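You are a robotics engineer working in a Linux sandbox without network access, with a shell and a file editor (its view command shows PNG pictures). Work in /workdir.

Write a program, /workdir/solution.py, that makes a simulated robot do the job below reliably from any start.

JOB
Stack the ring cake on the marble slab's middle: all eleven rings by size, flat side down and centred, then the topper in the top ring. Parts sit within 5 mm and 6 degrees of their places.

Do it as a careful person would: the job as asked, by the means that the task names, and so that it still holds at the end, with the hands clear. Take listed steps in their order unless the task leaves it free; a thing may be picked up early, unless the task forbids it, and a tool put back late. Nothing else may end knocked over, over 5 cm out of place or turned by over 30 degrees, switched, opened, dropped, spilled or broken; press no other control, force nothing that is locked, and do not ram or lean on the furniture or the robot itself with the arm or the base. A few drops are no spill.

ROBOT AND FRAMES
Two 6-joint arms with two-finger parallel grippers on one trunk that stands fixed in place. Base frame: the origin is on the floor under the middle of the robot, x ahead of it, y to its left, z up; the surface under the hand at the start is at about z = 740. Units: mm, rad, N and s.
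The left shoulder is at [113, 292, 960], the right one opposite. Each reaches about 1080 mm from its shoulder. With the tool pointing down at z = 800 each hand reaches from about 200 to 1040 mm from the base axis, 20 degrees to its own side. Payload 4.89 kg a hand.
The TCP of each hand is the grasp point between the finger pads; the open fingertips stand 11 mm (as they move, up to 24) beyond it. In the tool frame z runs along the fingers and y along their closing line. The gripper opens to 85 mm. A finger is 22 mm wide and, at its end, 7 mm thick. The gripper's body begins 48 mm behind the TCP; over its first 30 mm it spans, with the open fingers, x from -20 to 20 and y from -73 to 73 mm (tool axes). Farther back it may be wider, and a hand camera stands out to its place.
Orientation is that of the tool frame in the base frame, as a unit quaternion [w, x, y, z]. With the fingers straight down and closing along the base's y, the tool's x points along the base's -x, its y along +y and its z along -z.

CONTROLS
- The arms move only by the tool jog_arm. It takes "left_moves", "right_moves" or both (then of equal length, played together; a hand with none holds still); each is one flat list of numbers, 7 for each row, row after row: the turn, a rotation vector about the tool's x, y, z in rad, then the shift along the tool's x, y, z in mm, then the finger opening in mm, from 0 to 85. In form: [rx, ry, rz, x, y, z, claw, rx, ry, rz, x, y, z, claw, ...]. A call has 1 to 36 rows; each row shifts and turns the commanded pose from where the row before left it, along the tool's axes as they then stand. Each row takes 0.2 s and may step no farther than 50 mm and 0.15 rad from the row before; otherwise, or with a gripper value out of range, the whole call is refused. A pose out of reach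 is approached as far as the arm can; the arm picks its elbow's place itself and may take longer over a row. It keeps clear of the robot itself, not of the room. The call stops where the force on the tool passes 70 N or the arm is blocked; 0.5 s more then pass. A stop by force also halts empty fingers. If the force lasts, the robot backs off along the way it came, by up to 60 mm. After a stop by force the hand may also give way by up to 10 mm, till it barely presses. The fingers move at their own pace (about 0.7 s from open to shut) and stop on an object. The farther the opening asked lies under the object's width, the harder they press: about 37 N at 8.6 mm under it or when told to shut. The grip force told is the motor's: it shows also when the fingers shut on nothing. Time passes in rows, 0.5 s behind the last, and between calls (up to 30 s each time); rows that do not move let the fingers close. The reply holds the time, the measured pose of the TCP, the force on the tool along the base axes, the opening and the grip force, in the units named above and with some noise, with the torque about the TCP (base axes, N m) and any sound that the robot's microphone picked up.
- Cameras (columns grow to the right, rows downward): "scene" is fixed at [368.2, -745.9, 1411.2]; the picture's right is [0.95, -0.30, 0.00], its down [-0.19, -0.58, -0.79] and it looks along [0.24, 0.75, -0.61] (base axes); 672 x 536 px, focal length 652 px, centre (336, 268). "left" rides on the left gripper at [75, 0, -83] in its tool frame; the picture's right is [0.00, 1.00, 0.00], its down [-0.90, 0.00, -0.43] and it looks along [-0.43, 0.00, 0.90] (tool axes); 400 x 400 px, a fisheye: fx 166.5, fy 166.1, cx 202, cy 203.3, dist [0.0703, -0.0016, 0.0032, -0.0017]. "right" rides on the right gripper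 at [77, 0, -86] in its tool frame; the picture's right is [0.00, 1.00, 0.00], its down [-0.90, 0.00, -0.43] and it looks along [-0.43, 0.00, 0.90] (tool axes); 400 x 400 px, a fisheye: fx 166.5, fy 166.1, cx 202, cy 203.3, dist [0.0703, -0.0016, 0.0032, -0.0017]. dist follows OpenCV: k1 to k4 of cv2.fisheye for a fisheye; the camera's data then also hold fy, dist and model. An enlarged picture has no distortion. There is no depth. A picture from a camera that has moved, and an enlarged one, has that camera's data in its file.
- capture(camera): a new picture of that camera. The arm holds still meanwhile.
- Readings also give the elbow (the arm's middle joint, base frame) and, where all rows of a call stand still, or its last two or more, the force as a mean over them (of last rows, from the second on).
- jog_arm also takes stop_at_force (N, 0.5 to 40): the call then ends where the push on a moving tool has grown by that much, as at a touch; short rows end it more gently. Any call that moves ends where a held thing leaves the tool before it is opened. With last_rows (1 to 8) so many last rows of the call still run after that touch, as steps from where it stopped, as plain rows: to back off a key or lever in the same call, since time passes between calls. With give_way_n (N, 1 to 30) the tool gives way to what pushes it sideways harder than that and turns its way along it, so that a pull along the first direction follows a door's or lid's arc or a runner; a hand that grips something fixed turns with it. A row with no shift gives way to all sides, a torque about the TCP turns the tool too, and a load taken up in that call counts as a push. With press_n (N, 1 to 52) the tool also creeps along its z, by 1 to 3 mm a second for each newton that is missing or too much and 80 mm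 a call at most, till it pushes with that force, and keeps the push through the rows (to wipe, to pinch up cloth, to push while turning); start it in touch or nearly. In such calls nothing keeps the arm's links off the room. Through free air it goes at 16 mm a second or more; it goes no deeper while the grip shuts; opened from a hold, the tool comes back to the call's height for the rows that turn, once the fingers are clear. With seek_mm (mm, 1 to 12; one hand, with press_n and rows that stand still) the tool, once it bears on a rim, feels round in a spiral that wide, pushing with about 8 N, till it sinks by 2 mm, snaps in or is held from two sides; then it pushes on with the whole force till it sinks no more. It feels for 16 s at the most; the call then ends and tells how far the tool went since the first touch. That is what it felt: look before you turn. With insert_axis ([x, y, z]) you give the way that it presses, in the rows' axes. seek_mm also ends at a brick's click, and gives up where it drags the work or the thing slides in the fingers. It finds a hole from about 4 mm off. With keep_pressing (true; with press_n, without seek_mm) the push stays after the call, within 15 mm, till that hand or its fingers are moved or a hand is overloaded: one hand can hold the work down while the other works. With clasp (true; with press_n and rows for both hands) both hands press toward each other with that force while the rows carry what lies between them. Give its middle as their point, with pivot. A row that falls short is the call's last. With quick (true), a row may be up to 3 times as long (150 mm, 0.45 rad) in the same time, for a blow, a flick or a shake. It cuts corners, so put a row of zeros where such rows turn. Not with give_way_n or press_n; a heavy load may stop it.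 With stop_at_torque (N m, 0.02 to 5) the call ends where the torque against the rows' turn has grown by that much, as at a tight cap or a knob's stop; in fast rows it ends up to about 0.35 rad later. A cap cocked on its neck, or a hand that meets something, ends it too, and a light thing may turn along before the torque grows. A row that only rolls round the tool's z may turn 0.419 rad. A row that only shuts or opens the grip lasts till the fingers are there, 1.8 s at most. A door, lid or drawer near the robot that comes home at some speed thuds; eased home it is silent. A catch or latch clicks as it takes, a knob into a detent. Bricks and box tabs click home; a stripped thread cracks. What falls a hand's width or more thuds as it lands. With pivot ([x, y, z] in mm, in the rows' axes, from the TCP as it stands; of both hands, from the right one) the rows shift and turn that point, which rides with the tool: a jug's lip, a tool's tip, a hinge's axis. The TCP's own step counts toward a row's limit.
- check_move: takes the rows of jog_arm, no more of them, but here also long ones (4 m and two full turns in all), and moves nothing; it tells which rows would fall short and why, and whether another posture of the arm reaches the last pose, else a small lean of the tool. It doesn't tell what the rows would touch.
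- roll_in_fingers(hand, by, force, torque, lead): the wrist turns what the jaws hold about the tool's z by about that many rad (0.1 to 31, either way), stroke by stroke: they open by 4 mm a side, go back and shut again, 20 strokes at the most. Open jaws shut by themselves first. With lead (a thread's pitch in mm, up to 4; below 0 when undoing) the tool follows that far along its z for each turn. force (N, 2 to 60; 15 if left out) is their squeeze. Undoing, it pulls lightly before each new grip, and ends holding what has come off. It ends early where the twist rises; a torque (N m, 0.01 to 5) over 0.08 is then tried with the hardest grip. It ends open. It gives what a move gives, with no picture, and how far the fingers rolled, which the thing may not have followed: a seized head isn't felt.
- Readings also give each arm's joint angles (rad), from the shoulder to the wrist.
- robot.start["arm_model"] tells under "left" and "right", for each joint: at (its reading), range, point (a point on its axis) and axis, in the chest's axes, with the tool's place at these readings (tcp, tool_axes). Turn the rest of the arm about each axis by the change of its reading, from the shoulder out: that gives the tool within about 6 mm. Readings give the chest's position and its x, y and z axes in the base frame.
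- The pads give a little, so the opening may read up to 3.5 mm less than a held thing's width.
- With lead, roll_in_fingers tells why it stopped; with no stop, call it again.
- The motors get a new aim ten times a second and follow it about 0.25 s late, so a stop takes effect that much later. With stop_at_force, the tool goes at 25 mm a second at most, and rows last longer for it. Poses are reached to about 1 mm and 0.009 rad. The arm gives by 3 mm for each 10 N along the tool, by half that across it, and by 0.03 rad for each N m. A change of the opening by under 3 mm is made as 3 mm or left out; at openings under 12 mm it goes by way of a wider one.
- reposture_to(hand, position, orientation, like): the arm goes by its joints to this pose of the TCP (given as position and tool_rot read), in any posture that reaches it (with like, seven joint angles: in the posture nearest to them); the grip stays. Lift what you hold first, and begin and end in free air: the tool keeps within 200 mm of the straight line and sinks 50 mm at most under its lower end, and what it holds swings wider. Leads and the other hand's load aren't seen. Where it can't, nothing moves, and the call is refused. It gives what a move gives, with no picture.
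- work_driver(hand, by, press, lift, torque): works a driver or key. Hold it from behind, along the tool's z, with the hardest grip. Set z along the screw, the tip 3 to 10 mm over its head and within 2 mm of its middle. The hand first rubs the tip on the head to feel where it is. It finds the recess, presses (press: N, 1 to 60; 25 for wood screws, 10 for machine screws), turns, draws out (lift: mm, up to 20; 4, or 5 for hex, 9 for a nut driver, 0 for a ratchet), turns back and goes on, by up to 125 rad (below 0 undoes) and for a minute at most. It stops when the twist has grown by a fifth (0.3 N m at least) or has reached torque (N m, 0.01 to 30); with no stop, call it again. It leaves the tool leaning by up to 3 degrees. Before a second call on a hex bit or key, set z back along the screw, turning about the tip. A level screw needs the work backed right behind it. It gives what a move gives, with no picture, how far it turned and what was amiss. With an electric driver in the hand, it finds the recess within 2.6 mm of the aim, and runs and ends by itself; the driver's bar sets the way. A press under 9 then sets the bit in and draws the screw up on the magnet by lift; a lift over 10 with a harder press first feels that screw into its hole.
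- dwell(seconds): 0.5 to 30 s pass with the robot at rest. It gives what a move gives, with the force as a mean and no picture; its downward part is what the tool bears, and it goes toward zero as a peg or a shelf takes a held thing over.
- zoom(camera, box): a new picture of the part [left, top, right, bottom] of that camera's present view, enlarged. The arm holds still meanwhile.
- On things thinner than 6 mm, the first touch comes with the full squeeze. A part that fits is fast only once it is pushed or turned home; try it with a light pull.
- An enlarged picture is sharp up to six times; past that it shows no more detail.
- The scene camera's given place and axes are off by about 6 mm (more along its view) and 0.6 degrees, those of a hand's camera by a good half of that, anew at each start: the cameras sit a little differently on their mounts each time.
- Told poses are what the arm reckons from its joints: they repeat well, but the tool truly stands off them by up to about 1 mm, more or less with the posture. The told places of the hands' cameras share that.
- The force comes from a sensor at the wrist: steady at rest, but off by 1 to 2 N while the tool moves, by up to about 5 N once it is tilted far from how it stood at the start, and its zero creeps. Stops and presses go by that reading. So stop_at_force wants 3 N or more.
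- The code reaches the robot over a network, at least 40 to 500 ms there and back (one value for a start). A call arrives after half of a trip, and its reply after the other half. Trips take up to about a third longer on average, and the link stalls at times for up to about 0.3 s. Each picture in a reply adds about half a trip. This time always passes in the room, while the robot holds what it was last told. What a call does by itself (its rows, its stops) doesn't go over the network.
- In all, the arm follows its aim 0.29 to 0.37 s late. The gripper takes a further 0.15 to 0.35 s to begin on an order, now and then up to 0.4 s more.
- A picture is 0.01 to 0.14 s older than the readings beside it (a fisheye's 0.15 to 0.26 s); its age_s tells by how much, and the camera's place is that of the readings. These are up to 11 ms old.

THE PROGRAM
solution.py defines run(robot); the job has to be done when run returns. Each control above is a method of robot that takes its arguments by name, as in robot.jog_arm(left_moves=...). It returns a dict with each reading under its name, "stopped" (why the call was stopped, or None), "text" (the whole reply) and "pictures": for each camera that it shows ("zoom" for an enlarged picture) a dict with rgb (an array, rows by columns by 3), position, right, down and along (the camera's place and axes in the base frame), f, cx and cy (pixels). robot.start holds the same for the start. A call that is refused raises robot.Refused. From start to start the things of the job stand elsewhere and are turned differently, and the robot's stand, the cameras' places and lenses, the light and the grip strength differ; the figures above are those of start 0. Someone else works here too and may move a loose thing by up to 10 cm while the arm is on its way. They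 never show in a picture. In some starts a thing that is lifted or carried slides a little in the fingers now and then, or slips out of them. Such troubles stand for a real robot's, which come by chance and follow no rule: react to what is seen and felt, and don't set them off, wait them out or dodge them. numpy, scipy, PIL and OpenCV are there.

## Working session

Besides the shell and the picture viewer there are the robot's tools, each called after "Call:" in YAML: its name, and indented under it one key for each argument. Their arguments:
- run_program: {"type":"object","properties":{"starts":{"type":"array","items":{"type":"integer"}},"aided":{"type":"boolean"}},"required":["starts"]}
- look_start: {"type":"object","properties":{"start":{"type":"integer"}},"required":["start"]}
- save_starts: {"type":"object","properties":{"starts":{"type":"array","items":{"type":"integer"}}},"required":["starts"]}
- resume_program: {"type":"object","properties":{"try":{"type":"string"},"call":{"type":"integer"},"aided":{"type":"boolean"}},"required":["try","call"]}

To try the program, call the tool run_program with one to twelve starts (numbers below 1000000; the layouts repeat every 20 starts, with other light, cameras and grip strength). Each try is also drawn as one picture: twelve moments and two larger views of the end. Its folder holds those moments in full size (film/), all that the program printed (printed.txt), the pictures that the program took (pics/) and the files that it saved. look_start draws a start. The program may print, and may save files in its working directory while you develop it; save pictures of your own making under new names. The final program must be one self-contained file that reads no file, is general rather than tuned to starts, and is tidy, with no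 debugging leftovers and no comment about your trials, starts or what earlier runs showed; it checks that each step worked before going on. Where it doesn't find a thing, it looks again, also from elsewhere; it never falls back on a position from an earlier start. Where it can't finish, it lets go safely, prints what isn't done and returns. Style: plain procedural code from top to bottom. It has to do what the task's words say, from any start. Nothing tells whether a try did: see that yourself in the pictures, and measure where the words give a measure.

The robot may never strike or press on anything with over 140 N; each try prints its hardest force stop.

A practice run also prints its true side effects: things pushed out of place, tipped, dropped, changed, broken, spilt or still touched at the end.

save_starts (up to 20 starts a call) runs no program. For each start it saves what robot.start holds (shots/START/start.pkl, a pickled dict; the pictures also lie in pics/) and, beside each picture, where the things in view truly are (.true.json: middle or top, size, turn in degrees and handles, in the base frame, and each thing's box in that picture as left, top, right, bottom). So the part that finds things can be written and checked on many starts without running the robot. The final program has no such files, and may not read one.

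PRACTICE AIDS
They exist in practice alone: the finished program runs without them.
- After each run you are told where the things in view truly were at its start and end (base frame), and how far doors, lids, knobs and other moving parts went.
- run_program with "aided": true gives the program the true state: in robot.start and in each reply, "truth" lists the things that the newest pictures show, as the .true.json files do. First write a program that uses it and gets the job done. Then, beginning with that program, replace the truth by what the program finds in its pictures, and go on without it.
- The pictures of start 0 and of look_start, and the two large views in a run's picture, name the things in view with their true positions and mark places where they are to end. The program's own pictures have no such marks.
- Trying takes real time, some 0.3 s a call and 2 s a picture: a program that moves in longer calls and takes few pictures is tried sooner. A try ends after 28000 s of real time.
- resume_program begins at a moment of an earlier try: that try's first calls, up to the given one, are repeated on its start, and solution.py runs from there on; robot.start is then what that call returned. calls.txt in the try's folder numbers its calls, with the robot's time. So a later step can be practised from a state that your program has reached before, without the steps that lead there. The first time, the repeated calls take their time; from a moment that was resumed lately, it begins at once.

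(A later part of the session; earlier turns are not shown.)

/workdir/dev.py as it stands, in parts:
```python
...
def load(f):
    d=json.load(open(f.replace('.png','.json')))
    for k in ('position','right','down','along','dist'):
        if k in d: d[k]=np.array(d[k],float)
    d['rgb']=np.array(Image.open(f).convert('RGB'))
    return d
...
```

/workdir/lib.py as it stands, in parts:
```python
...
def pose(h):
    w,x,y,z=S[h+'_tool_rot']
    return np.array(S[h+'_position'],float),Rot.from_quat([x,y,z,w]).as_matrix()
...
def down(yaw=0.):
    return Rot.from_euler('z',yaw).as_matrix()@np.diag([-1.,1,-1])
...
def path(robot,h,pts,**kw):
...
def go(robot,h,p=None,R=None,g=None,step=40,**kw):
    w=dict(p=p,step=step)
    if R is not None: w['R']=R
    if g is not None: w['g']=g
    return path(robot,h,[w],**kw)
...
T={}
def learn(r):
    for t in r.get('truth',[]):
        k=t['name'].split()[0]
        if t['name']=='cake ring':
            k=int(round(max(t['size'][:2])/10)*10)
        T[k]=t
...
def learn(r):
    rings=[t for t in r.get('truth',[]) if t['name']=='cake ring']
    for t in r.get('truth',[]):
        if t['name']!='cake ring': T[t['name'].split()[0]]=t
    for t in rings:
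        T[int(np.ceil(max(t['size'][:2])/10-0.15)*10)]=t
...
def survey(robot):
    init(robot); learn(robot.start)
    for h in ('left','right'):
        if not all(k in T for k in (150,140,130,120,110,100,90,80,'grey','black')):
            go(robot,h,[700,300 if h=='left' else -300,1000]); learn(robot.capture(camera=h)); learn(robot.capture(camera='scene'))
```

```bash
cd /workdir; for s in 1 3; do echo "start $s"; sed -e 's/right/R/; s/left/L/; s/\.0\b//g; s/  */ /g' runs/016_start$s/log.txt; done
```

```text
start 1
R 120 gc 62.9 g 65.9 press 0: w65.9 F0.1 1.4| tilt 0 dz 0 -> [0. 0. 0.] 0
R 120 gc 62.9 g 65.9 press 1: w65.9 F0 1.7|tip 2.5| tilt 0 dz 0 -> [0. 0. 0.] 0
R 120 gc 62.9 g 68.9 press 0: w69.2 F0.1 1.6| tilt 0 dz 0 -> [0. 0. 0.] 0
R 120 gc 62.9 g 68.9 press 1: w69.2 F0.1 1.6|tip 3.6| tilt 0 dz 0 -> [0. 0. 0.] 0
R 120 gc 62.9 g 71.9 press 1: w72.5 F0.1 1.8|tip 5.1| tilt 0 dz 0 -> [0. 0. 0.] 0
R 120 gc 62.9 g 74.9 press 0: w75.5 F0.1 2.6| tilt 0 dz 0 -> [0. 0. 0.] 0
R 120 gc 62.9 g 74.9 press 1: w75.5 F0 2.4|tip 5.3| tilt 0 dz 0 -> [0. 0. 0.] 0
R 110 gc 52.8 g 55.8 press 0: w55.5 F0 1| tilt 0 dz 0 -> [0. 0. 0.] 0
R 110 gc 52.8 g 55.8 press 1: w55.5 F0.1 2.3|tip 1.8| tilt 0 dz 0 -> [0. 0. 0.] 0
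R 110 gc 52.8 g 58.8 press 0: w58.8 F0.1 0.8| tilt 0 dz 30 shake tilt 0 dz 0 -> [-1. -1. 0.] 0
R 110 gc 52.8 g 58.8 press 1: w59.2 F0 0.9|tip 2.6| tilt 0 dz 0 -> [0. 0. 0.] 0
R 110 gc 52.8 g 61.8 press 1: w62.5 F0.1 0.5|tip 3.1| tilt 0 dz 0 -> [0. 0. 0.] 0
R 110 gc 52.8 g 64.8 press 0: w65.1 F0 1.2| tilt 0 dz 30 shake tilt 0 dz 0 -> [-1. 0. 0.] 0
R 110 gc 52.8 g 64.8 press 1: w65.1 F0.1 0.1|tip 3.8| tilt 0 dz 29 shake tilt 0 dz 0 -> [ 0. -1. 0.] 0
R 110 gc 52.8 g 70.8 press 1: w72.2 F0.1 -0.3|tip 5| tilt 0 dz 30 shake tilt 0 dz 0 -> [-1. -1. 0.] 0
R 90 gc 32.4 g 35.4 press 0: w35.1 F0.2 1.8| tilt 0 dz 30 shake tilt 0 dz 0 -> [0. 0. 0.] 0
R 90 gc 32.4 g 35.4 press 1: w35.1 F0.1 1.2|tip 1| tilt 0 dz 30 shake tilt 0 dz 0 -> [0. 0. 0.] 0
R 90 gc 32.4 g 38.4 press 0: w38.5 F0 2.3| tilt 0 dz 26 shake tilt 0 dz 0 -> [1. 0. 0.] 0
R 90 gc 32.4 g 38.4 press 1: w38.5 F0.1 0.8|tip 1.3| tilt 0 dz 30 shake tilt 0 dz 0 -> [-2. -2. 0.] 0
R 90 gc 32.4 g 41.4 press 1: w42.2 F0 0.6|tip 1.6| tilt 0 dz 30 shake tilt 0 dz 30 -> [0. 0. 0.] 0
R 90 gc 32.4 g 44.4 press 0: w45.1 F0 0.2| tilt 0 dz 30 shake tilt 0 dz 31 -> [ 1. -1. 0.] 0
R 90 gc 32.4 g 44.4 press 1: w44.4 F0.1 1.5|tip 2.2| tilt 0 dz 30 shake tilt 0 dz 30 -> [1. 0. 0.] 0
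R 90 gc 32.4 g 50.4 press 1: w51.1 F0.1 0|tip 2.8| tilt 0 dz 30 shake tilt 0 dz 30 -> [0. 0. 0.] 0
L 130 gc 73 g 76 press 0: w76.2 F0.1 -0.5| tilt 0 dz 0 -> [ 0. -1. 0.] 0
L 130 gc 73 g 76 press 1: w76.2 F0.1 -0.5|tip 2.4| tilt 0 dz 0 -> [-1. -1. 0.] 0
L 130 gc 73 g 79 press 0: w78.8 F0.1 0.2| tilt 0 dz 0 -> [0. 0. 0.] 0
L 130 gc 73 g 79 press 1: w78.8 F0 -0.3|tip 4.1| tilt 0 dz 0 -> [0. 0. 0.] 0
L 130 gc 73 g 82 press 1: w82.1 F0 -0.4|tip 5.4| tilt 0 dz 0 -> [ 0. -1. 0.] 0
L 130 gc 73 g 85 press 0: w85.1 F0 -0.7| tilt 0 dz 0 -> [ 0. -1. 0.] 0
L 130 gc 73 g 85 press 1: w85.1 F0 0.3|tip 6.3| tilt 0 dz 0 -> [ 0. -1. 0.] 0
L 100 gc 42.6 g 45.6 press 0: w45.1 F0.1 0.8| tilt 0 dz 0 -> [-1. -1. 0.] 0
L 100 gc 42.6 g 45.6 press 1: w44.8 F0.1 0.6|tip 1.3| tilt 0 dz 0 -> [-1. -1. 0.] 0
L 100 gc 42.6 g 48.6 press 0: w48.1 F0.1 0.6| tilt 0 dz 29 shake tilt 0 dz 0 -> [-1. 1. 0.] 0
L 100 gc 42.6 g 48.6 press 1: w48.1 F0 1.6|tip 2.2| tilt 0 dz 0 -> [0. 0. 0.] 0
L 100 gc 42.6 g 51.6 press 1: w51.4 F0 -0.8|tip 2.5| tilt 0 dz 29 shake tilt 0 dz 30 -> [ 0. -1. 0.] 0
L 100 gc 42.6 g 54.6 press 0: w55.1 F0 -0.3| tilt 0 dz 29 shake tilt 0 dz 30 -> [0. 0. 0.] 0
L 100 gc 42.6 g 54.6 press 1: w54.8 F0.1 -0.5|tip 2.9| tilt 0 dz 29 shake tilt 0 dz 30 -> [ 0. -1. 0.] 0
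L 100 gc 42.6 g 60.6 press 1: w60.7 F0 -0.3|tip 3.7| tilt 0 dz 29 shake tilt 0 dz 30 -> [ 0. -1. 0.] 0
L 80 gc 22 g 25 press 0: w24.4 F0.2 0.1| tilt 0 dz 30 shake tilt 0 dz 30 -> [ 0. -1. 0.] 0
L 80 gc 22 g 25 press 1: w24.8 F0.1 -0.2|tip 0.6| tilt 0 dz 30 shake tilt 0 dz 30 -> [0. 0. 0.] 0
L 80 gc 22 g 28 press 0: w27.4 F0 0.2| tilt 0 dz 29 shake tilt 0 dz 30 -> [-1. -1. 0.] 0
L 80 gc 22 g 28 press 1: w27.8 F0 1.7|tip 1.2| tilt 0 dz 29 shake tilt 0 dz 30 -> [ 0. -1. 0.] 0
L 80 gc 22 g 31 press 1: w31.4 F0 0.2|tip 1.1| tilt 0 dz 30 shake tilt 0 dz 30 -> [ 0. -1. 0.] 0
L 80 gc 22 g 34 press 0: w34.8 F0 0.1| tilt 0 dz 30 shake tilt 0 dz 0 -> [0. 1. 0.] 0
L 80 gc 22 g 34 press 1: w34.8 F0.1 0.7|tip 1.2| tilt 0 dz 30 shake tilt 0 dz 30 -> [ 0. -1. 0.] 0
L 80 gc 22 g 40 press 1: w40.7 F0.1 0.3|tip 2.1| tilt 0 dz 30 shake tilt 0 dz 0 -> [1. 1. 0.] 0
L 70 gc 11.5 g 14.5 press 0: w14.4 F0.1 0.5| tilt 0 dz 30 shake tilt 0 dz 30 -> [0. 0. 0.] 0
L 70 gc 11.5 g 14.5 press 1: w14.1 F0 0.3|tip 0.3| tilt 0 dz 30 shake tilt 0 dz 29 -> [ 0. -1. 0.] 0
L 70 gc 11.5 g 17.5 press 0: w17.8 F0.1 1.1| tilt 0 dz 29 shake tilt 0 dz 30 -> [-1. -1. 0.] 0
L 70 gc 11.5 g 17.5 press 1: w16.6 F0.1 1.3|tip 0.9| tilt 0 dz 30 shake tilt 0 dz 30 -> [ 0. -1. 0.] 0
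L 70 gc 11.5 g 20.5 press 1: w21.1 F0 1.3|tip 0.7| tilt 0 dz 29 shake tilt 0 dz 30 -> [ 0. -1. 0.] 0
L 70 gc 11.5 g 23.5 press 0: w24.4 F0 1.2| tilt 0 dz 29 shake tilt 0 dz 30 -> [0. 0. 0.] 0
L 70 gc 11.5 g 23.5 press 1: w24.1 F0.1 1.6|tip 1.1| tilt 0 dz 30 shake tilt 0 dz 30 -> [-1. -1. 0.] 0
L 70 gc 11.5 g 29.5 press 1: w31.1 F0.1 0.5|tip 1.2| tilt 0 dz 30 shake tilt 0 dz 30 -> [ 0. -1. 0.] 0
start 3
R 120 gc 62.9 g 65.9 press 0: w66 F0.1 1.5| tilt 0 dz 0 -> [0. 0. 0.] 0
R 120 gc 62.9 g 65.9 press 1: w66 F0.1 0.5|tip 2.7| tilt 0 dz 0 -> [0. 0. 0.] 0
R 120 gc 62.9 g 68.9 press 0: w68.8 F0.1 2| tilt 0 dz 0 -> [0. 0. 0.] 0
R 120 gc 62.9 g 68.9 press 1: w68.8 F0.1 1.9|tip 3.7| tilt 0 dz 0 -> [0. 0. 0.] 0
R 120 gc 62.9 g 71.9 press 1: w72.4 F0 2.3|tip 4.6| tilt 0 dz 0 -> [-1. 0. 0.] 0
R 120 gc 62.9 g 74.9 press 0: w76 F0 2.4| tilt 0 dz 0 -> [0. 1. 0.] 0
R 120 gc 62.9 g 74.9 press 1: w75.6 F0.1 1.5|tip 5.6| tilt 0 dz 0 -> [0. 1. 0.] 0
R 110 gc 52.8 g 55.8 press 0: w55.2 F0 1.5| tilt 0 dz 0 -> [-1. 0. 0.] 0
R 110 gc 52.8 g 55.8 press 1: w55.2 F0 1.3|tip 2.2| tilt 0 dz 0 -> [0. 0. 0.] 0
R 110 gc 52.8 g 58.8 press 0: w58.4 F0 1| tilt 0 dz 30 shake tilt 0 dz 0 -> [-2. 1. 0.] 0
R 110 gc 52.8 g 58.8 press 1: w58.4 F0 0.9|tip 3| tilt 0 dz 29 shake tilt 0 dz 0 -> [-1. 1. 0.] 0
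R 110 gc 52.8 g 61.8 press 1: w62 F0 -0.3|tip 2.7| tilt 0 dz 30 shake tilt 0 dz 0 -> [-1. -1. 0.] 0
R 110 gc 52.8 g 64.8 press 0: w65.6 F0 -0.5| tilt 1 dz 32 shake tilt 0 dz 0 -> [-3. -1. 0.] 0
R 110 gc 52.8 g 64.8 press 1: w65.2 F0.1 0.1|tip 4.2| tilt 0 dz 30 shake tilt 0 dz 0 -> [-1. -1. 0.] 0
R 110 gc 52.8 g 70.8 press 1: w72.4 F0 -0.4|tip 3.2| tilt 0 dz 29 shake tilt 0 dz 29 -> [0. 1. 0.] 0
R 90 gc 32.4 g 35.4 press 0: w34.8 F0 0.7| tilt 0 dz 30 shake tilt 0 dz 0 -> [-1. 0. 0.] 0
R 90 gc 32.4 g 35.4 press 1: w34.8 F0.1 0.6|tip 1.3| tilt 0 dz 30 shake tilt 0 dz 0 -> [-2. 0. 0.] 0
R 90 gc 32.4 g 38.4 press 0: w38 F0 1.2| tilt 0 dz 30 shake tilt 0 dz 0 -> [-2. -1. 0.] 0
R 90 gc 32.4 g 38.4 press 1: w38 F0.1 0.2|tip 1.4| tilt 0 dz 30 shake tilt 0 dz 0 -> [-3. -1. 0.] 0
R 90 gc 32.4 g 41.4 press 1: w41.6 F0 -0.2|tip 1.6| tilt 0 dz 30 shake tilt 0 dz 0 -> [-2. 0. 0.] 0
R 90 gc 32.4 g 44.4 press 0: w45.2 F0.1 -0.6| tilt 0 dz 31 shake tilt 0 dz 0 -> [-3. 0. 0.] 0
R 90 gc 32.4 g 44.4 press 1: w45.2 F0.1 -0.5|tip 2.2| tilt 0 dz 0 -> [0. 1. 0.] 0
R 90 gc 32.4 g 50.4 press 1: w52 F0 0.8|tip 3.1| tilt 0 dz 29 shake tilt 0 dz 0 -> [1. 0. 0.] 0
L 130 gc 73 g 76 press 0: w76 F0.1 1| tilt 0 dz 0 -> [0. 1. 0.] 0
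L 130 gc 73 g 76 press 1: w76 F0 0.8|tip 3| tilt 0 dz 0 -> [0. 0. 0.] 0
L 130 gc 73 g 79 press 0: w78.8 F0 0.7| tilt 0 dz 0 -> [-1. 1. 0.] 0
L 130 gc 73 g 79 press 1: w78.8 F0 0.4|tip 4.1| tilt 0 dz 0 -> [0. 0. 0.] 0
L 130 gc 73 g 82 press 1: w82 F0.1 0.8|tip 5| tilt 0 dz 0 -> [0. 1. 0.] 0
L 130 gc 73 g 85 press 0: w84.8 F0.1 1| tilt 0 dz 0 -> [0. 0. 0.] 0
L 130 gc 73 g 85 press 1: w84.8 F0 1.1|tip 6.6| tilt 0 dz 0 -> [0. 1. 0.] 0
L 100 gc 42.6 g 45.6 press 0: w45.6 F0.1 3.3| tilt 0 dz 0 -> [0. 1. 0.] 0
L 100 gc 42.6 g 45.6 press 1: w45.2 F0.2 3.2|tip 1.9| tilt 0 dz 0 -> [0. 1. 0.] 0
L 100 gc 42.6 g 48.6 press 0: w48.8 F0.1 0| tilt 0 dz 0 -> [0. 0. 0.] 0
L 100 gc 42.6 g 48.6 press 1: w48.8 F0.1 0.7|tip 1.6| tilt 0 dz 0 -> [1. 1. 0.] 0
L 100 gc 42.6 g 51.6 press 1: w52.4 F0 0.6|tip 2.3| tilt 0 dz 29 shake tilt 0 dz 0 -> [0. 2. 0.] 0
L 100 gc 42.6 g 54.6 press 0: w66.4 F1.3 0.9| tilt 0 dz 29 shake tilt 0 dz 29 -> [0. 1. 0.] 0
L 100 gc 42.6 g 54.6 press 1: w55.6 F0.1 0.6|tip 2.6| tilt 0 dz 0 -> [-1. 1. 0.] 0
L 100 gc 42.6 g 60.6 press 1: w62 F0 0.4|tip 4.6| tilt 0 dz 29 shake tilt 0 dz 29 -> [1. 1. 0.] 0
L 80 gc 22 g 25 press 0: w24.4 F0.1 0.7| tilt 0 dz 30 shake tilt 0 dz 30 -> [0. 0. 0.] 0
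L 80 gc 22 g 25 press 1: w24.4 F0.1 0.6|tip 0.5| tilt 0 dz 30 shake tilt 0 dz 30 -> [0. 0. 0.] 0
L 80 gc 22 g 28 press 0: w28 F0.1 1.4| tilt 0 dz 30 shake tilt 0 dz 30 -> [0. 1. 0.] 0
L 80 gc 22 g 28 press 1: w27.6 F0.1 1.8|tip 1.3| tilt 1 dz 29 shake tilt 1 dz 29 -> [0. 0. 0.] 0
L 80 gc 22 g 31 press 1: w31.6 F0.1 0.7|tip 1| tilt 0 dz 30 shake tilt 0 dz 30 -> [0. 0. 0.] 0
L 80 gc 22 g 34 press 0: w34.4 F0 0.9| tilt 0 dz 30 shake tilt 0 dz 30 -> [0. 0. 0.] 0
L 80 gc 22 g 34 press 1: w34.4 F0.1 1.6|tip 1.6| tilt 0 dz 30 shake tilt 0 dz 30 -> [0. 0. 0.] 0
L 80 gc 22 g 40 press 1: w41.6 F0.1 0.8|tip 1.9| tilt 0 dz 30 shake tilt 0 dz 30 -> [0. 1. 0.] 0
L 70 gc 11.5 g 14.5 press 0: w13.2 F0 1.2| tilt 0 dz 30 shake tilt 0 dz 30 -> [1. 1. 0.] 0
L 70 gc 11.5 g 14.5 press 1: w14 F0 1.3|tip 0.4| tilt 0 dz 30 shake tilt 0 dz 30 -> [1. 0. 0.] 0
L 70 gc 11.5 g 17.5 press 0: w16.8 F0 2.2| tilt 0 dz 29 shake tilt 0 dz 30 -> [0. 1. 0.] 0
L 70 gc 11.5 g 17.5 press 1: w16.4 F0.1 2|tip 0.5| tilt 0 dz 30 shake tilt 0 dz 30 -> [1. 0. 0.] 0
L 70 gc 11.5 g 20.5 press 1: w21.2 F0 2.4|tip 0.8| tilt 0 dz 30 shake tilt 0 dz 30 -> [0. 0. 0.] 0
L 70 gc 11.5 g 23.5 press 0: w24 F0 2.3| tilt 0 dz 30 shake tilt 0 dz 29 -> [1. 0. 0.] 0
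L 70 gc 11.5 g 23.5 press 1: w25.6 F0.7 0.8|tip 1| tilt 0 dz 30 shake tilt 0 dz 30 -> [ 1. -1. 0.] 0
L 70 gc 11.5 g 29.5 press 1: w30.8 F0 1.4|tip 1.3| tilt 0 dz 30 shake tilt 0 dz 30 -> [0. 0. 0.] 0
```

```bash
cd /workdir; cat lib.py > solution.py; cat >> solution.py <<'E'
import pickle,json
V=[]
def view(robot,h,foot,yaw,cz,half,tag,still=3):
    R=down(yaw); p=np.array([foot[0],foot[1],cz])-R@np.array([76,0,-85.])
    path(robot,h,[dict(p=p,R=R,g=85)]+[dict()]*still)
    r=robot.zoom(camera=h,box=[202-half,129-min(half,129),202+half,129-min(half,129)+2*half]); learn(r)
    V.append(dict(h=h,tag=tag,pic=r['pictures']['zoom'],pose=pose(h)))
def run(robot):
    survey(robot)
    c=T['marble']['centre']
    for h,sh,ds in (('right','black',(140,110,'chocolate')),('left','grey',(150,80))):
        o='left' if h=='right' else 'right'
        go(robot,o,[450,400 if o=='left' else -400,1000])
        view(robot,h,c,0,1080,125,'wide')
        r=robot.capture(camera=h); V.append(dict(h=h,tag='fish',pic=r['pictures'][h],pose=pose(h)))
        view(robot,h,c,1.3,960,95,'slab')
        view(robot,h,c,0,1080,75,'slab')
        view(robot,h,c,-1.3,960,95,'slab')
        view(robot,h,c,-1.3,1080,125,'wide')
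        view(robot,h,T[sh]['centre'],0,1080,125,'wide')
        r=robot.capture(camera=h); V.append(dict(h=h,tag='fish',pic=r['pictures'][h],pose=pose(h)))
        view(robot,h,T[ds[0]]['centre'],0,960,80,'lag',0)
        for d in ds: view(robot,h,T[d]['centre'],0,960,80,'ring%s'%d)
    pickle.dump((V,T),open('views.pkl','wb'))
E
```

```text
(no output)
```

Call:
run_program:
  starts: [0,4,8,10,12,19]
  aided: true

```text
start 0: the program ran to its end; ended at 60 s after 44 calls; force stops 0; side effects: none; picture: runs/017_start0/film.png
truly, at the start (base frame, mm): marble cake slab middle [552.0, 62.0, 749.0], turned -91.0 degrees; cake ring middle [680.0, 432.0, 752.0], turned 94.0 degrees; cake ring middle [698.0, -271.0, 752.0], turned 130.0 degrees; cake ring middle [565.0, 294.0, 752.0], turned 174.0 degrees; cake ring middle [568.0, -131.0, 752.0], turned -150.0 degrees; cake ring middle [714.0, -121.0, 752.0], turned -110.0 degrees; cake ring middle [714.0, 284.0, 752.0], turned -66.0 degrees; cake ring middle [563.0, -305.0, 752.0], turned -30.0 degrees; cake ring middle [533.0, 453.0, 752.0], turned 14.0 degrees; cake ring middle [680.0, 432.0, 752.0], turned 54.0 degrees; cake ring middle [698.0, -271.0, 752.0], turned 90.0 degrees; cake ring middle [565.0, 294.0, 752.0], turned 134.0 degrees; chocolate topper middle [513.0, -221.0, 765.0], turned 90.0 degrees; grey baking sheet middle [626.0, 369.0, 744.0], turned -86.0 degrees; black baking sheet middle [638.0, -205.0, 744.0], turned -90.0 degrees; ring cake leaflet middle [917.0, 95.0, 873.0], turned -89.0 degrees
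truly, at the end (base frame, mm): marble cake slab middle [552.0, 62.0, 749.0], turned -91.0 degrees; cake ring middle [680.0, 432.0, 752.0], turned 94.0 degrees; cake ring middle [698.0, -271.0, 752.0], turned 130.0 degrees; cake ring middle [565.0, 294.0, 752.0], turned 174.0 degrees; cake ring middle [568.0, -131.0, 752.0], turned -150.0 degrees; cake ring middle [714.0, -121.0, 752.0], turned -110.0 degrees; cake ring middle [714.0, 284.0, 752.0], turned -66.0 degrees; cake ring middle [563.0, -305.0, 752.0], turned -30.0 degrees; cake ring middle [533.0, 453.0, 752.0], turned 14.0 degrees; cake ring middle [680.0, 432.0, 752.0], turned 54.0 degrees; cake ring middle [698.0, -271.0, 752.0], turned 90.0 degrees; cake ring middle [565.0, 294.0, 752.0], turned 134.0 degrees; chocolate topper middle [513.0, -221.0, 765.0], turned 90.0 degrees; grey baking sheet middle [626.0, 369.0, 744.0], turned -86.0 degrees; yellow prep bowl middle [546.0, -663.0, 764.0], turned 90.0 degrees; black baking sheet middle [638.0, -205.0, 744.0], turned -90.0 degrees

start 4: the program ran to its end; ended at 59 s after 44 calls; force stops 0; side effects: none; picture: runs/017_start4/film.png
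truly, at the start (base frame, mm): marble cake slab middle [549.0, 81.0, 749.0], turned -100.0 degrees; cake ring middle [700.0, 439.0, 752.0], turned 90.0 degrees; cake ring middle [698.0, -271.0, 752.0], turned 130.0 degrees; cake ring middle [576.0, 309.0, 752.0], turned 170.0 degrees; cake ring middle [568.0, -131.0, 752.0], turned -150.0 degrees; cake ring middle [714.0, -121.0, 752.0], turned -110.0 degrees; cake ring middle [723.0, 289.0, 752.0], turned -70.0 degrees; cake ring middle [563.0, -305.0, 752.0], turned -30.0 degrees; cake ring middle [552.0, 495.0, 752.0], turned -11.0 degrees; cake ring middle [700.0, 439.0, 752.0], turned 50.0 degrees; cake ring middle [698.0, -271.0, 752.0], turned 90.0 degrees; cake ring middle [576.0, 309.0, 752.0], turned 130.0 degrees; chocolate topper middle [513.0, -221.0, 765.0], turned 90.0 degrees; black baking sheet middle [638.0, -205.0, 744.0], turned -90.0 degrees; grey baking sheet middle [642.0, 379.0, 744.0], turned -90.0 degrees
truly, at the end (base frame, mm): marble cake slab middle [549.0, 81.0, 749.0], turned -100.0 degrees; cake ring middle [700.0, 439.0, 752.0], turned 90.0 degrees; cake ring middle [698.0, -271.0, 752.0], turned 130.0 degrees; cake ring middle [576.0, 309.0, 752.0], turned 170.0 degrees; cake ring middle [568.0, -131.0, 752.0], turned -150.0 degrees; cake ring middle [714.0, -121.0, 752.0], turned -110.0 degrees; cake ring middle [723.0, 289.0, 752.0], turned -70.0 degrees; cake ring middle [563.0, -305.0, 752.0], turned -30.0 degrees; cake ring middle [552.0, 495.0, 752.0], turned -11.0 degrees; cake ring middle [700.0, 439.0, 752.0], turned 50.0 degrees; cake ring middle [698.0, -271.0, 752.0], turned 90.0 degrees; cake ring middle [576.0, 309.0, 752.0], turned 130.0 degrees; chocolate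 topper middle [513.0, -221.0, 765.0], turned 90.0 degrees; grey baking sheet middle [642.0, 379.0, 744.0], turned -90.0 degrees; yellow prep bowl middle [546.0, -663.0, 764.0], turned 90.0 degrees; black baking sheet middle [638.0, -205.0, 744.0], turned -90.0 degrees

start 8: the program ran to its end; ended at 63 s after 44 calls; force stops 0; side effects: none; picture: runs/017_start8/film.png
truly, at the start (base frame, mm): marble cake slab middle [583.0, -69.0, 749.0], turned 172.0 degrees; cake ring middle [739.0, 286.0, 752.0], turned 94.0 degrees; cake ring middle [747.0, -428.0, 752.0], turned 128.0 degrees; cake ring middle [625.0, 148.0, 752.0], turned 174.0 degrees; cake ring middle [621.0, -284.0, 752.0], turned -152.0 degrees; cake ring middle [767.0, -279.0, 752.0], turned -112.0 degrees; cake ring middle [774.0, 139.0, 752.0], turned -66.0 degrees; cake ring middle [611.0, -458.0, 752.0], turned -32.0 degrees; cake ring middle [581.0, 298.0, 752.0], turned 156.0 degrees; cake ring middle [739.0, 286.0, 752.0], turned 54.0 degrees; cake ring middle [747.0, -428.0, 752.0], turned 88.0 degrees; cake ring middle [625.0, 148.0, 752.0], turned 134.0 degrees; chocolate topper middle [563.0, -373.0, 765.0], turned 88.0 degrees; grey baking sheet middle [686.0, 222.0, 744.0], turned -86.0 degrees; black baking sheet middle [689.0, -360.0, 744.0], turned -92.0 degrees
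truly, at the end (base frame, mm): marble cake slab middle [583.0, -69.0, 749.0], turned 172.0 degrees; cake ring middle [739.0, 286.0, 752.0], turned 94.0 degrees; cake ring middle [747.0, -428.0, 752.0], turned 128.0 degrees; cake ring middle [625.0, 148.0, 752.0], turned 174.0 degrees; cake ring middle [621.0, -284.0, 752.0], turned -152.0 degrees; cake ring middle [767.0, -279.0, 752.0], turned -112.0 degrees; cake ring middle [774.0, 139.0, 752.0], turned -66.0 degrees; cake ring middle [611.0, -458.0, 752.0], turned -32.0 degrees; cake ring middle [581.0, 298.0, 752.0], turned 156.0 degrees; cake ring middle [739.0, 286.0, 752.0], turned 54.0 degrees; cake ring middle [747.0, -428.0, 752.0], turned 88.0 degrees; cake ring middle [625.0, 148.0, 752.0], turned 134.0 degrees; chocolate topper middle [563.0, -373.0, 765.0], turned 88.0 degrees; grey baking sheet middle [686.0, 222.0, 744.0], turned -86.0 degrees; black baking sheet middle [689.0, -360.0, 744.0], turned -92.0 degrees

start 10: the program ran to its end; ended at 69 s after 44 calls; force stops 0; side effects: none; picture: runs/017_start10/film.png
truly, at the start (base frame, mm): marble cake slab middle [733.0, 70.0, 749.0], turned -93.0 degrees; cake ring middle [837.0, 442.0, 752.0], turned 92.0 degrees; cake ring middle [848.0, -271.0, 752.0], turned 130.0 degrees; cake ring middle [719.0, 307.0, 752.0], turned 172.0 degrees; cake ring middle [718.0, -131.0, 752.0], turned -150.0 degrees; cake ring middle [864.0, -121.0, 752.0], turned -110.0 degrees; cake ring middle [883.0, 279.0, 752.0], turned 27.0 degrees; cake ring middle [713.0, -305.0, 752.0], turned -30.0 degrees; cake ring middle [690.0, 466.0, 752.0], turned 12.0 degrees; cake ring middle [837.0, 442.0, 752.0], turned 52.0 degrees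; cake ring middle [848.0, -271.0, 752.0], turned 90.0 degrees; cake ring middle [719.0, 307.0, 752.0], turned 132.0 degrees; chocolate topper middle [663.0, -221.0, 765.0], turned 90.0 degrees; black baking sheet middle [788.0, -205.0, 744.0], turned -90.0 degrees; grey baking sheet middle [782.0, 379.0, 744.0], turned -88.0 degrees
truly, at the end (base frame, mm): marble cake slab middle [733.0, 70.0, 749.0], turned -93.0 degrees; cake ring middle [837.0, 442.0, 752.0], turned 92.0 degrees; cake ring middle [848.0, -271.0, 752.0], turned 130.0 degrees; cake ring middle [719.0, 307.0, 752.0], turned 172.0 degrees; cake ring middle [718.0, -131.0, 752.0], turned -150.0 degrees; cake ring middle [864.0, -121.0, 752.0], turned -110.0 degrees; cake ring middle [883.0, 279.0, 752.0], turned 27.0 degrees; cake ring middle [713.0, -305.0, 752.0], turned -30.0 degrees; cake ring middle [690.0, 466.0, 752.0], turned 12.0 degrees; cake ring middle [837.0, 442.0, 752.0], turned 52.0 degrees; cake ring middle [848.0, -271.0, 752.0], turned 90.0 degrees; cake ring middle [719.0, 307.0, 752.0], turned 132.0 degrees; chocolate topper middle [663.0, -221.0, 765.0], turned 90.0 degrees; grey baking sheet middle [782.0, 379.0, 744.0], turned -88.0 degrees; yellow prep bowl middle [696.0, -663.0, 764.0], turned 90.0 degrees

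start 12: the program ran to its end; ended at 59 s after 44 calls; force stops 0; side effects: none; picture: runs/017_start12/film.png
truly, at the start (base frame, mm): marble cake slab middle [657.0, 41.0, 749.0], turned -93.0 degrees; cake ring middle [787.0, 389.0, 752.0], turned 94.0 degrees; cake ring middle [786.0, -328.0, 752.0], turned 125.0 degrees; cake ring middle [672.0, 251.0, 752.0], turned 174.0 degrees; cake ring middle [669.0, -177.0, 752.0], turned -155.0 degrees; cake ring middle [815.0, -180.0, 752.0], turned -115.0 degrees; cake ring middle [821.0, 241.0, 752.0], turned -66.0 degrees; cake ring middle [649.0, -350.0, 752.0], turned -35.0 degrees; cake ring middle [638.0, 419.0, 752.0], turned -159.0 degrees; cake ring middle [787.0, 389.0, 752.0], turned 54.0 degrees; cake ring middle [786.0, -328.0, 752.0], turned 85.0 degrees; cake ring middle [672.0, 251.0, 752.0], turned 134.0 degrees; chocolate topper middle [606.0, -262.0, 765.0], turned 85.0 degrees; grey baking sheet middle [733.0, 325.0, 744.0], turned -86.0 degrees; black baking sheet middle [732.0, -257.0, 744.0], turned -95.0 degrees
truly, at the end (base frame, mm): marble cake slab middle [657.0, 41.0, 749.0], turned -93.0 degrees; cake ring middle [787.0, 389.0, 752.0], turned 94.0 degrees; cake ring middle [786.0, -328.0, 752.0], turned 125.0 degrees; cake ring middle [672.0, 251.0, 752.0], turned 174.0 degrees; cake ring middle [669.0, -177.0, 752.0], turned -155.0 degrees; cake ring middle [815.0, -180.0, 752.0], turned -115.0 degrees; cake ring middle [821.0, 241.0, 752.0], turned -66.0 degrees; cake ring middle [649.0, -350.0, 752.0], turned -35.0 degrees; cake ring middle [638.0, 419.0, 752.0], turned -159.0 degrees; cake ring middle [787.0, 389.0, 752.0], turned 54.0 degrees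; cake ring middle [786.0, -328.0, 752.0], turned 85.0 degrees; cake ring middle [672.0, 251.0, 752.0], turned 134.0 degrees; chocolate topper middle [606.0, -262.0, 765.0], turned 85.0 degrees; grey baking sheet middle [733.0, 325.0, 744.0], turned -86.0 degrees; black baking sheet middle [732.0, -257.0, 744.0], turned -95.0 degrees; yellow prep bowl middle [646.0, -713.0, 764.0], turned 90.0 degrees

start 19: the program ran to its end; ended at 57 s after 44 calls; force stops 0; side effects: none; picture: runs/017_start19/film.png
truly, at the start (base frame, mm): marble cake slab middle [703.0, 96.0, 749.0], turned -88.0 degrees; cake ring middle [796.0, 425.0, 752.0], turned 90.0 degrees; cake ring middle [765.0, -280.0, 752.0], turned 119.0 degrees; cake ring middle [672.0, 295.0, 752.0], turned 170.0 degrees; cake ring middle [665.0, -117.0, 752.0], turned -161.0 degrees; cake ring middle [810.0, -136.0, 752.0], turned -121.0 degrees; cake ring middle [820.0, 275.0, 752.0], turned -70.0 degrees; cake ring middle [626.0, -287.0, 752.0], turned -41.0 degrees; cake ring middle [650.0, 455.0, 752.0], turned 10.0 degrees; cake ring middle [796.0, 425.0, 752.0], turned 50.0 degrees; cake ring middle [765.0, -280.0, 752.0], turned 79.0 degrees; cake ring middle [672.0, 295.0, 752.0], turned 130.0 degrees; chocolate topper middle [594.0, -195.0, 765.0], turned 79.0 degrees; black baking sheet middle [719.0, -204.0, 744.0], turned -101.0 degrees; grey baking sheet middle [738.0, 365.0, 744.0], turned -90.0 degrees
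truly, at the end (base frame, mm): marble cake slab middle [703.0, 96.0, 749.0], turned -88.0 degrees; cake ring middle [796.0, 425.0, 752.0], turned 90.0 degrees; cake ring middle [765.0, -280.0, 752.0], turned 119.0 degrees; cake ring middle [672.0, 295.0, 752.0], turned 170.0 degrees; cake ring middle [665.0, -117.0, 752.0], turned -161.0 degrees; cake ring middle [810.0, -136.0, 752.0], turned -121.0 degrees; cake ring middle [820.0, 275.0, 752.0], turned -70.0 degrees; cake ring middle [626.0, -287.0, 752.0], turned -41.0 degrees; cake ring middle [650.0, 455.0, 752.0], turned 10.0 degrees; cake ring middle [796.0, 425.0, 752.0], turned 50.0 degrees; cake ring middle [765.0, -280.0, 752.0], turned 79.0 degrees; cake ring middle [672.0, 295.0, 752.0], turned 130.0 degrees; chocolate topper middle [594.0, -195.0, 765.0], turned 79.0 degrees; grey baking sheet middle [738.0, 365.0, 744.0], turned -90.0 degrees; yellow prep bowl middle [646.0, -663.0, 764.0], turned 90.0 degrees; black baking sheet middle [719.0, -204.0, 744.0], turned -101.0 degrees
```

```bash
cd /workdir; python3 - <<'E'
import pickle,numpy as np
from PIL import Image
W=Image.new('RGB',(320*6,320*4))
for j,s in enumerate((0,4,8,10,12,19)):
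    V,T=pickle.load(open(f'runs/017_start{s}/views.pkl','rb'))
    if j==0:
        for v in V[:3]: print(v['tag'],{k:(x if k!='rgb' else x.shape) for k,x in v['pic'].items()})
    for i,k in enumerate((0,6,12,18)):
        W.paste(Image.fromarray(V[k]['pic']['rgb']).resize((320,320)),(j*320,i*320))
W.save('pics/a.png')
E
```

```text
wide {'position': array([ 551.1,   60.7, 1080.8]), 'right': array([ 2.e-04,  1.e+00, -6.e-04]), 'down': array([9.025e-01, 1.000e-04, 4.306e-01]), 'along': array([ 4.306e-01, -7.000e-04, -9.025e-01]), 'f': 93.2, 'cx': 199.8, 'cy': 199.8, 'age_s': 0.199, 'rgb': (400, 400, 3)}
fish {'position': array([ 551.1,   60.7, 1080.8]), 'right': array([ 2.e-04,  1.e+00, -7.e-04]), 'down': array([9.025e-01, 1.000e-04, 4.307e-01]), 'along': array([ 4.307e-01, -7.000e-04, -9.025e-01]), 'f': 166.5, 'cx': 202.0, 'cy': 203.3, 'fy': 166.1, 'dist': array([ 0.0703, -0.0016,  0.0032, -0.0017]), 'model': 'fisheye', 'age_s': 0.206, 'rgb': (400, 400, 3)}
slab {'position': array([551.8,  59.9, 960.7]), 'right': array([-0.9631,  0.269 ,  0.0013]), 'down': array([0.2434, 0.8694, 0.4299]), 'along': array([ 0.1145,  0.4144, -0.9029]), 'f': 218.9, 'cx': 199.8, 'cy': 363.4, 'age_s': 0.201, 'rgb': (400, 400, 3)}
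```

View /workdir/pics/a.png

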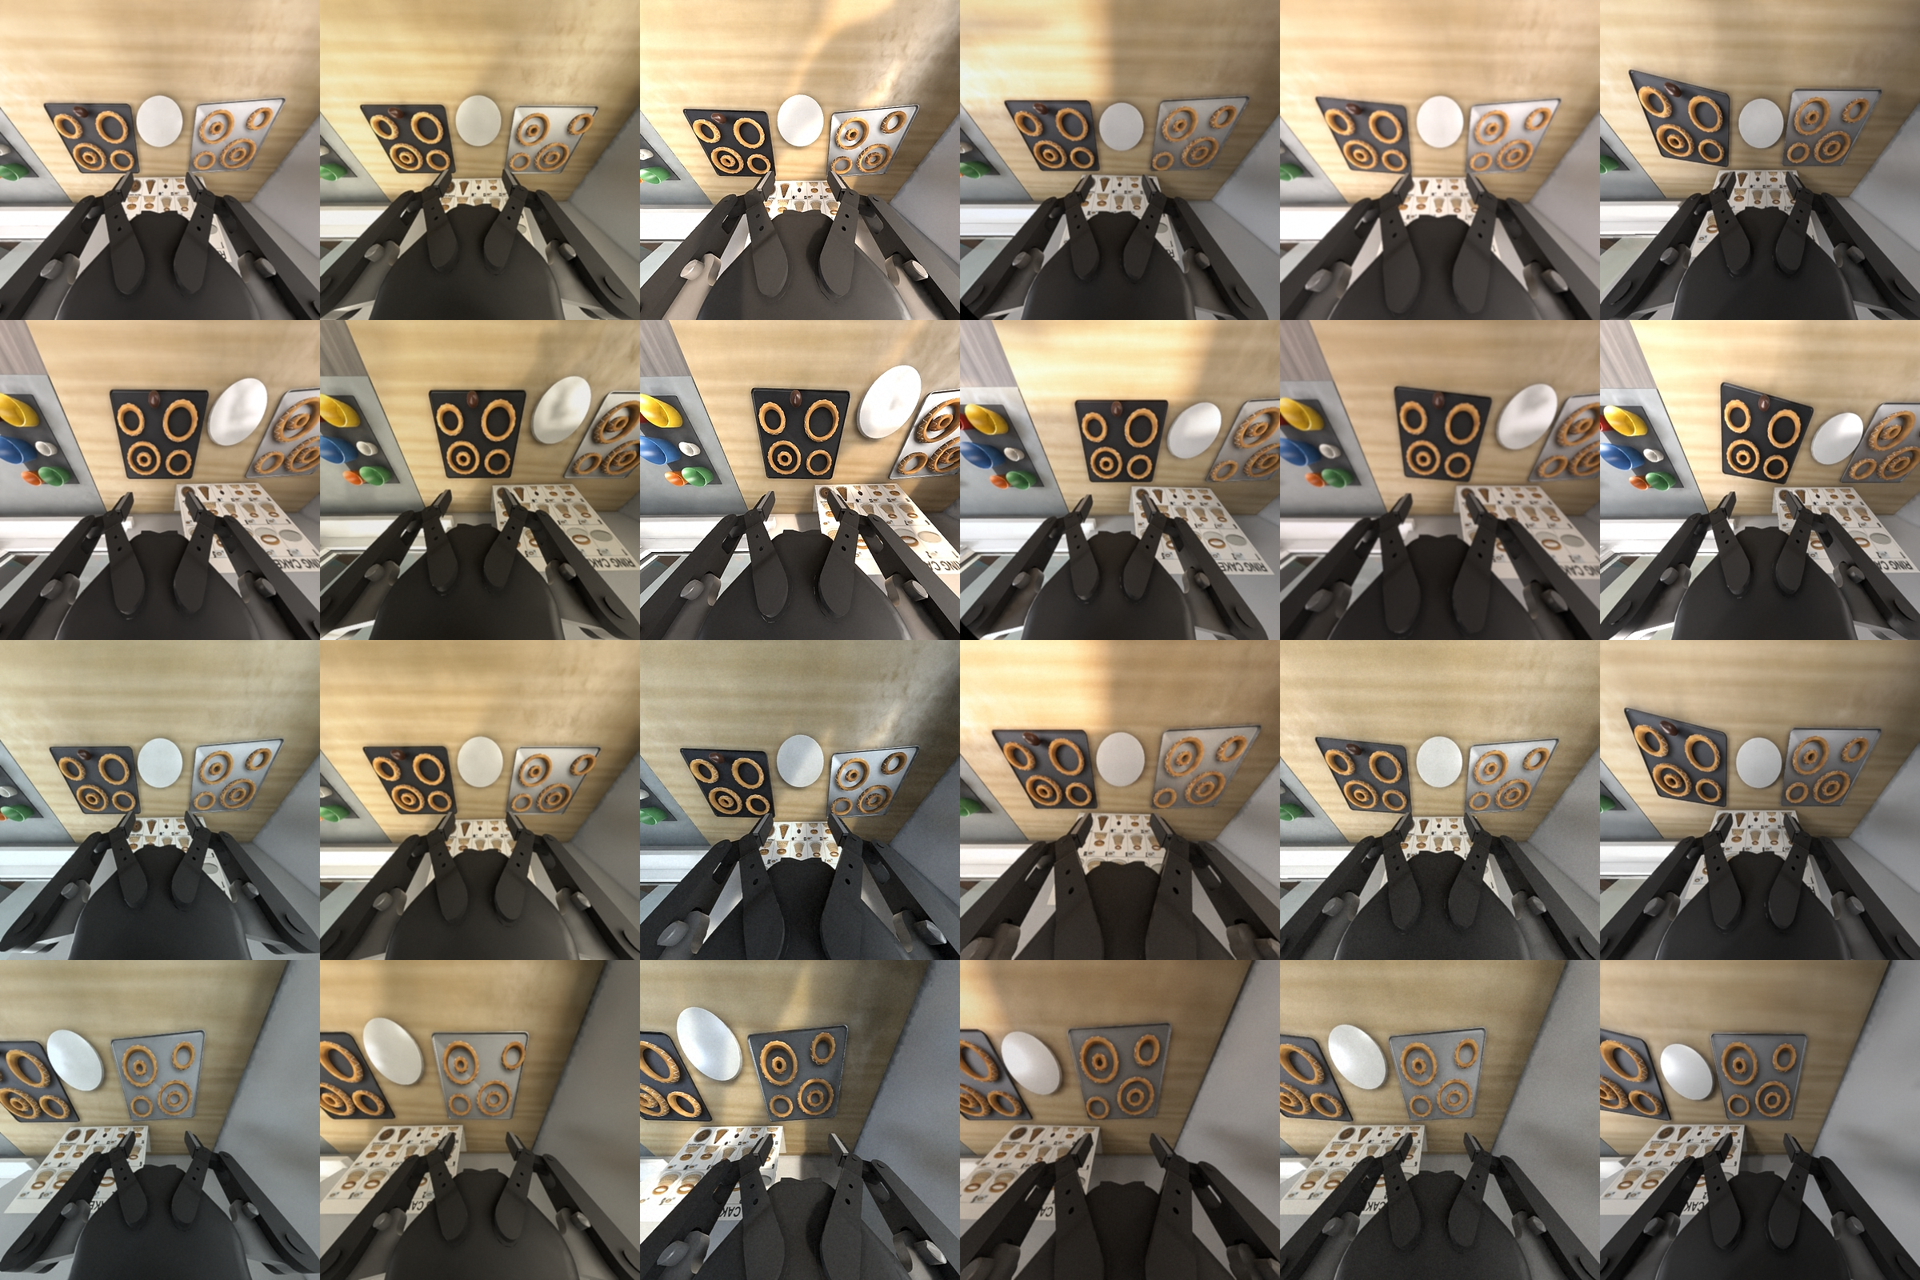

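```bash
cd /workdir; python3 - <<'E'
import pickle,numpy as np
from PIL import Image
W=Image.new('RGB',(320*6,320*4))
for j,s in enumerate((0,4,8,10,12,19)):
    V,T=pickle.load(open(f'runs/017_start{s}/views.pkl','rb'))
    if j==0: print([(i,v['tag'],v['pic']['f']) for i,v in enumerate(V)])
    for i,k in enumerate((2,11,14,21)):
        W.paste(Image.fromarray(V[k]['pic']['rgb']).resize((320,320)),(j*320,i*320))
W.save('pics/a.png')
E
```

```text
[(0, 'wide', 93.2), (1, 'fish', 166.5), (2, 'slab', 218.9), (3, 'slab', 321.6), (4, 'slab', 218.9), (5, 'wide', 93.2), (6, 'wide', 93.2), (7, 'fish', 166.5), (8, 'lag', 292.0), (9, 'ring140', 292.0), (10, 'ring110', 292.0), (11, 'ringchocolate', 292.0), (12, 'wide', 93.2), (13, 'fish', 166.5), (14, 'slab', 218.9), (15, 'slab', 321.6), (16, 'slab', 218.9), (17, 'wide', 93.2), (18, 'wide', 93.2), (19, 'fish', 166.5), (20, 'lag', 292.0), (21, 'ring150', 292.0), (22, 'ring80', 292.0)]
```

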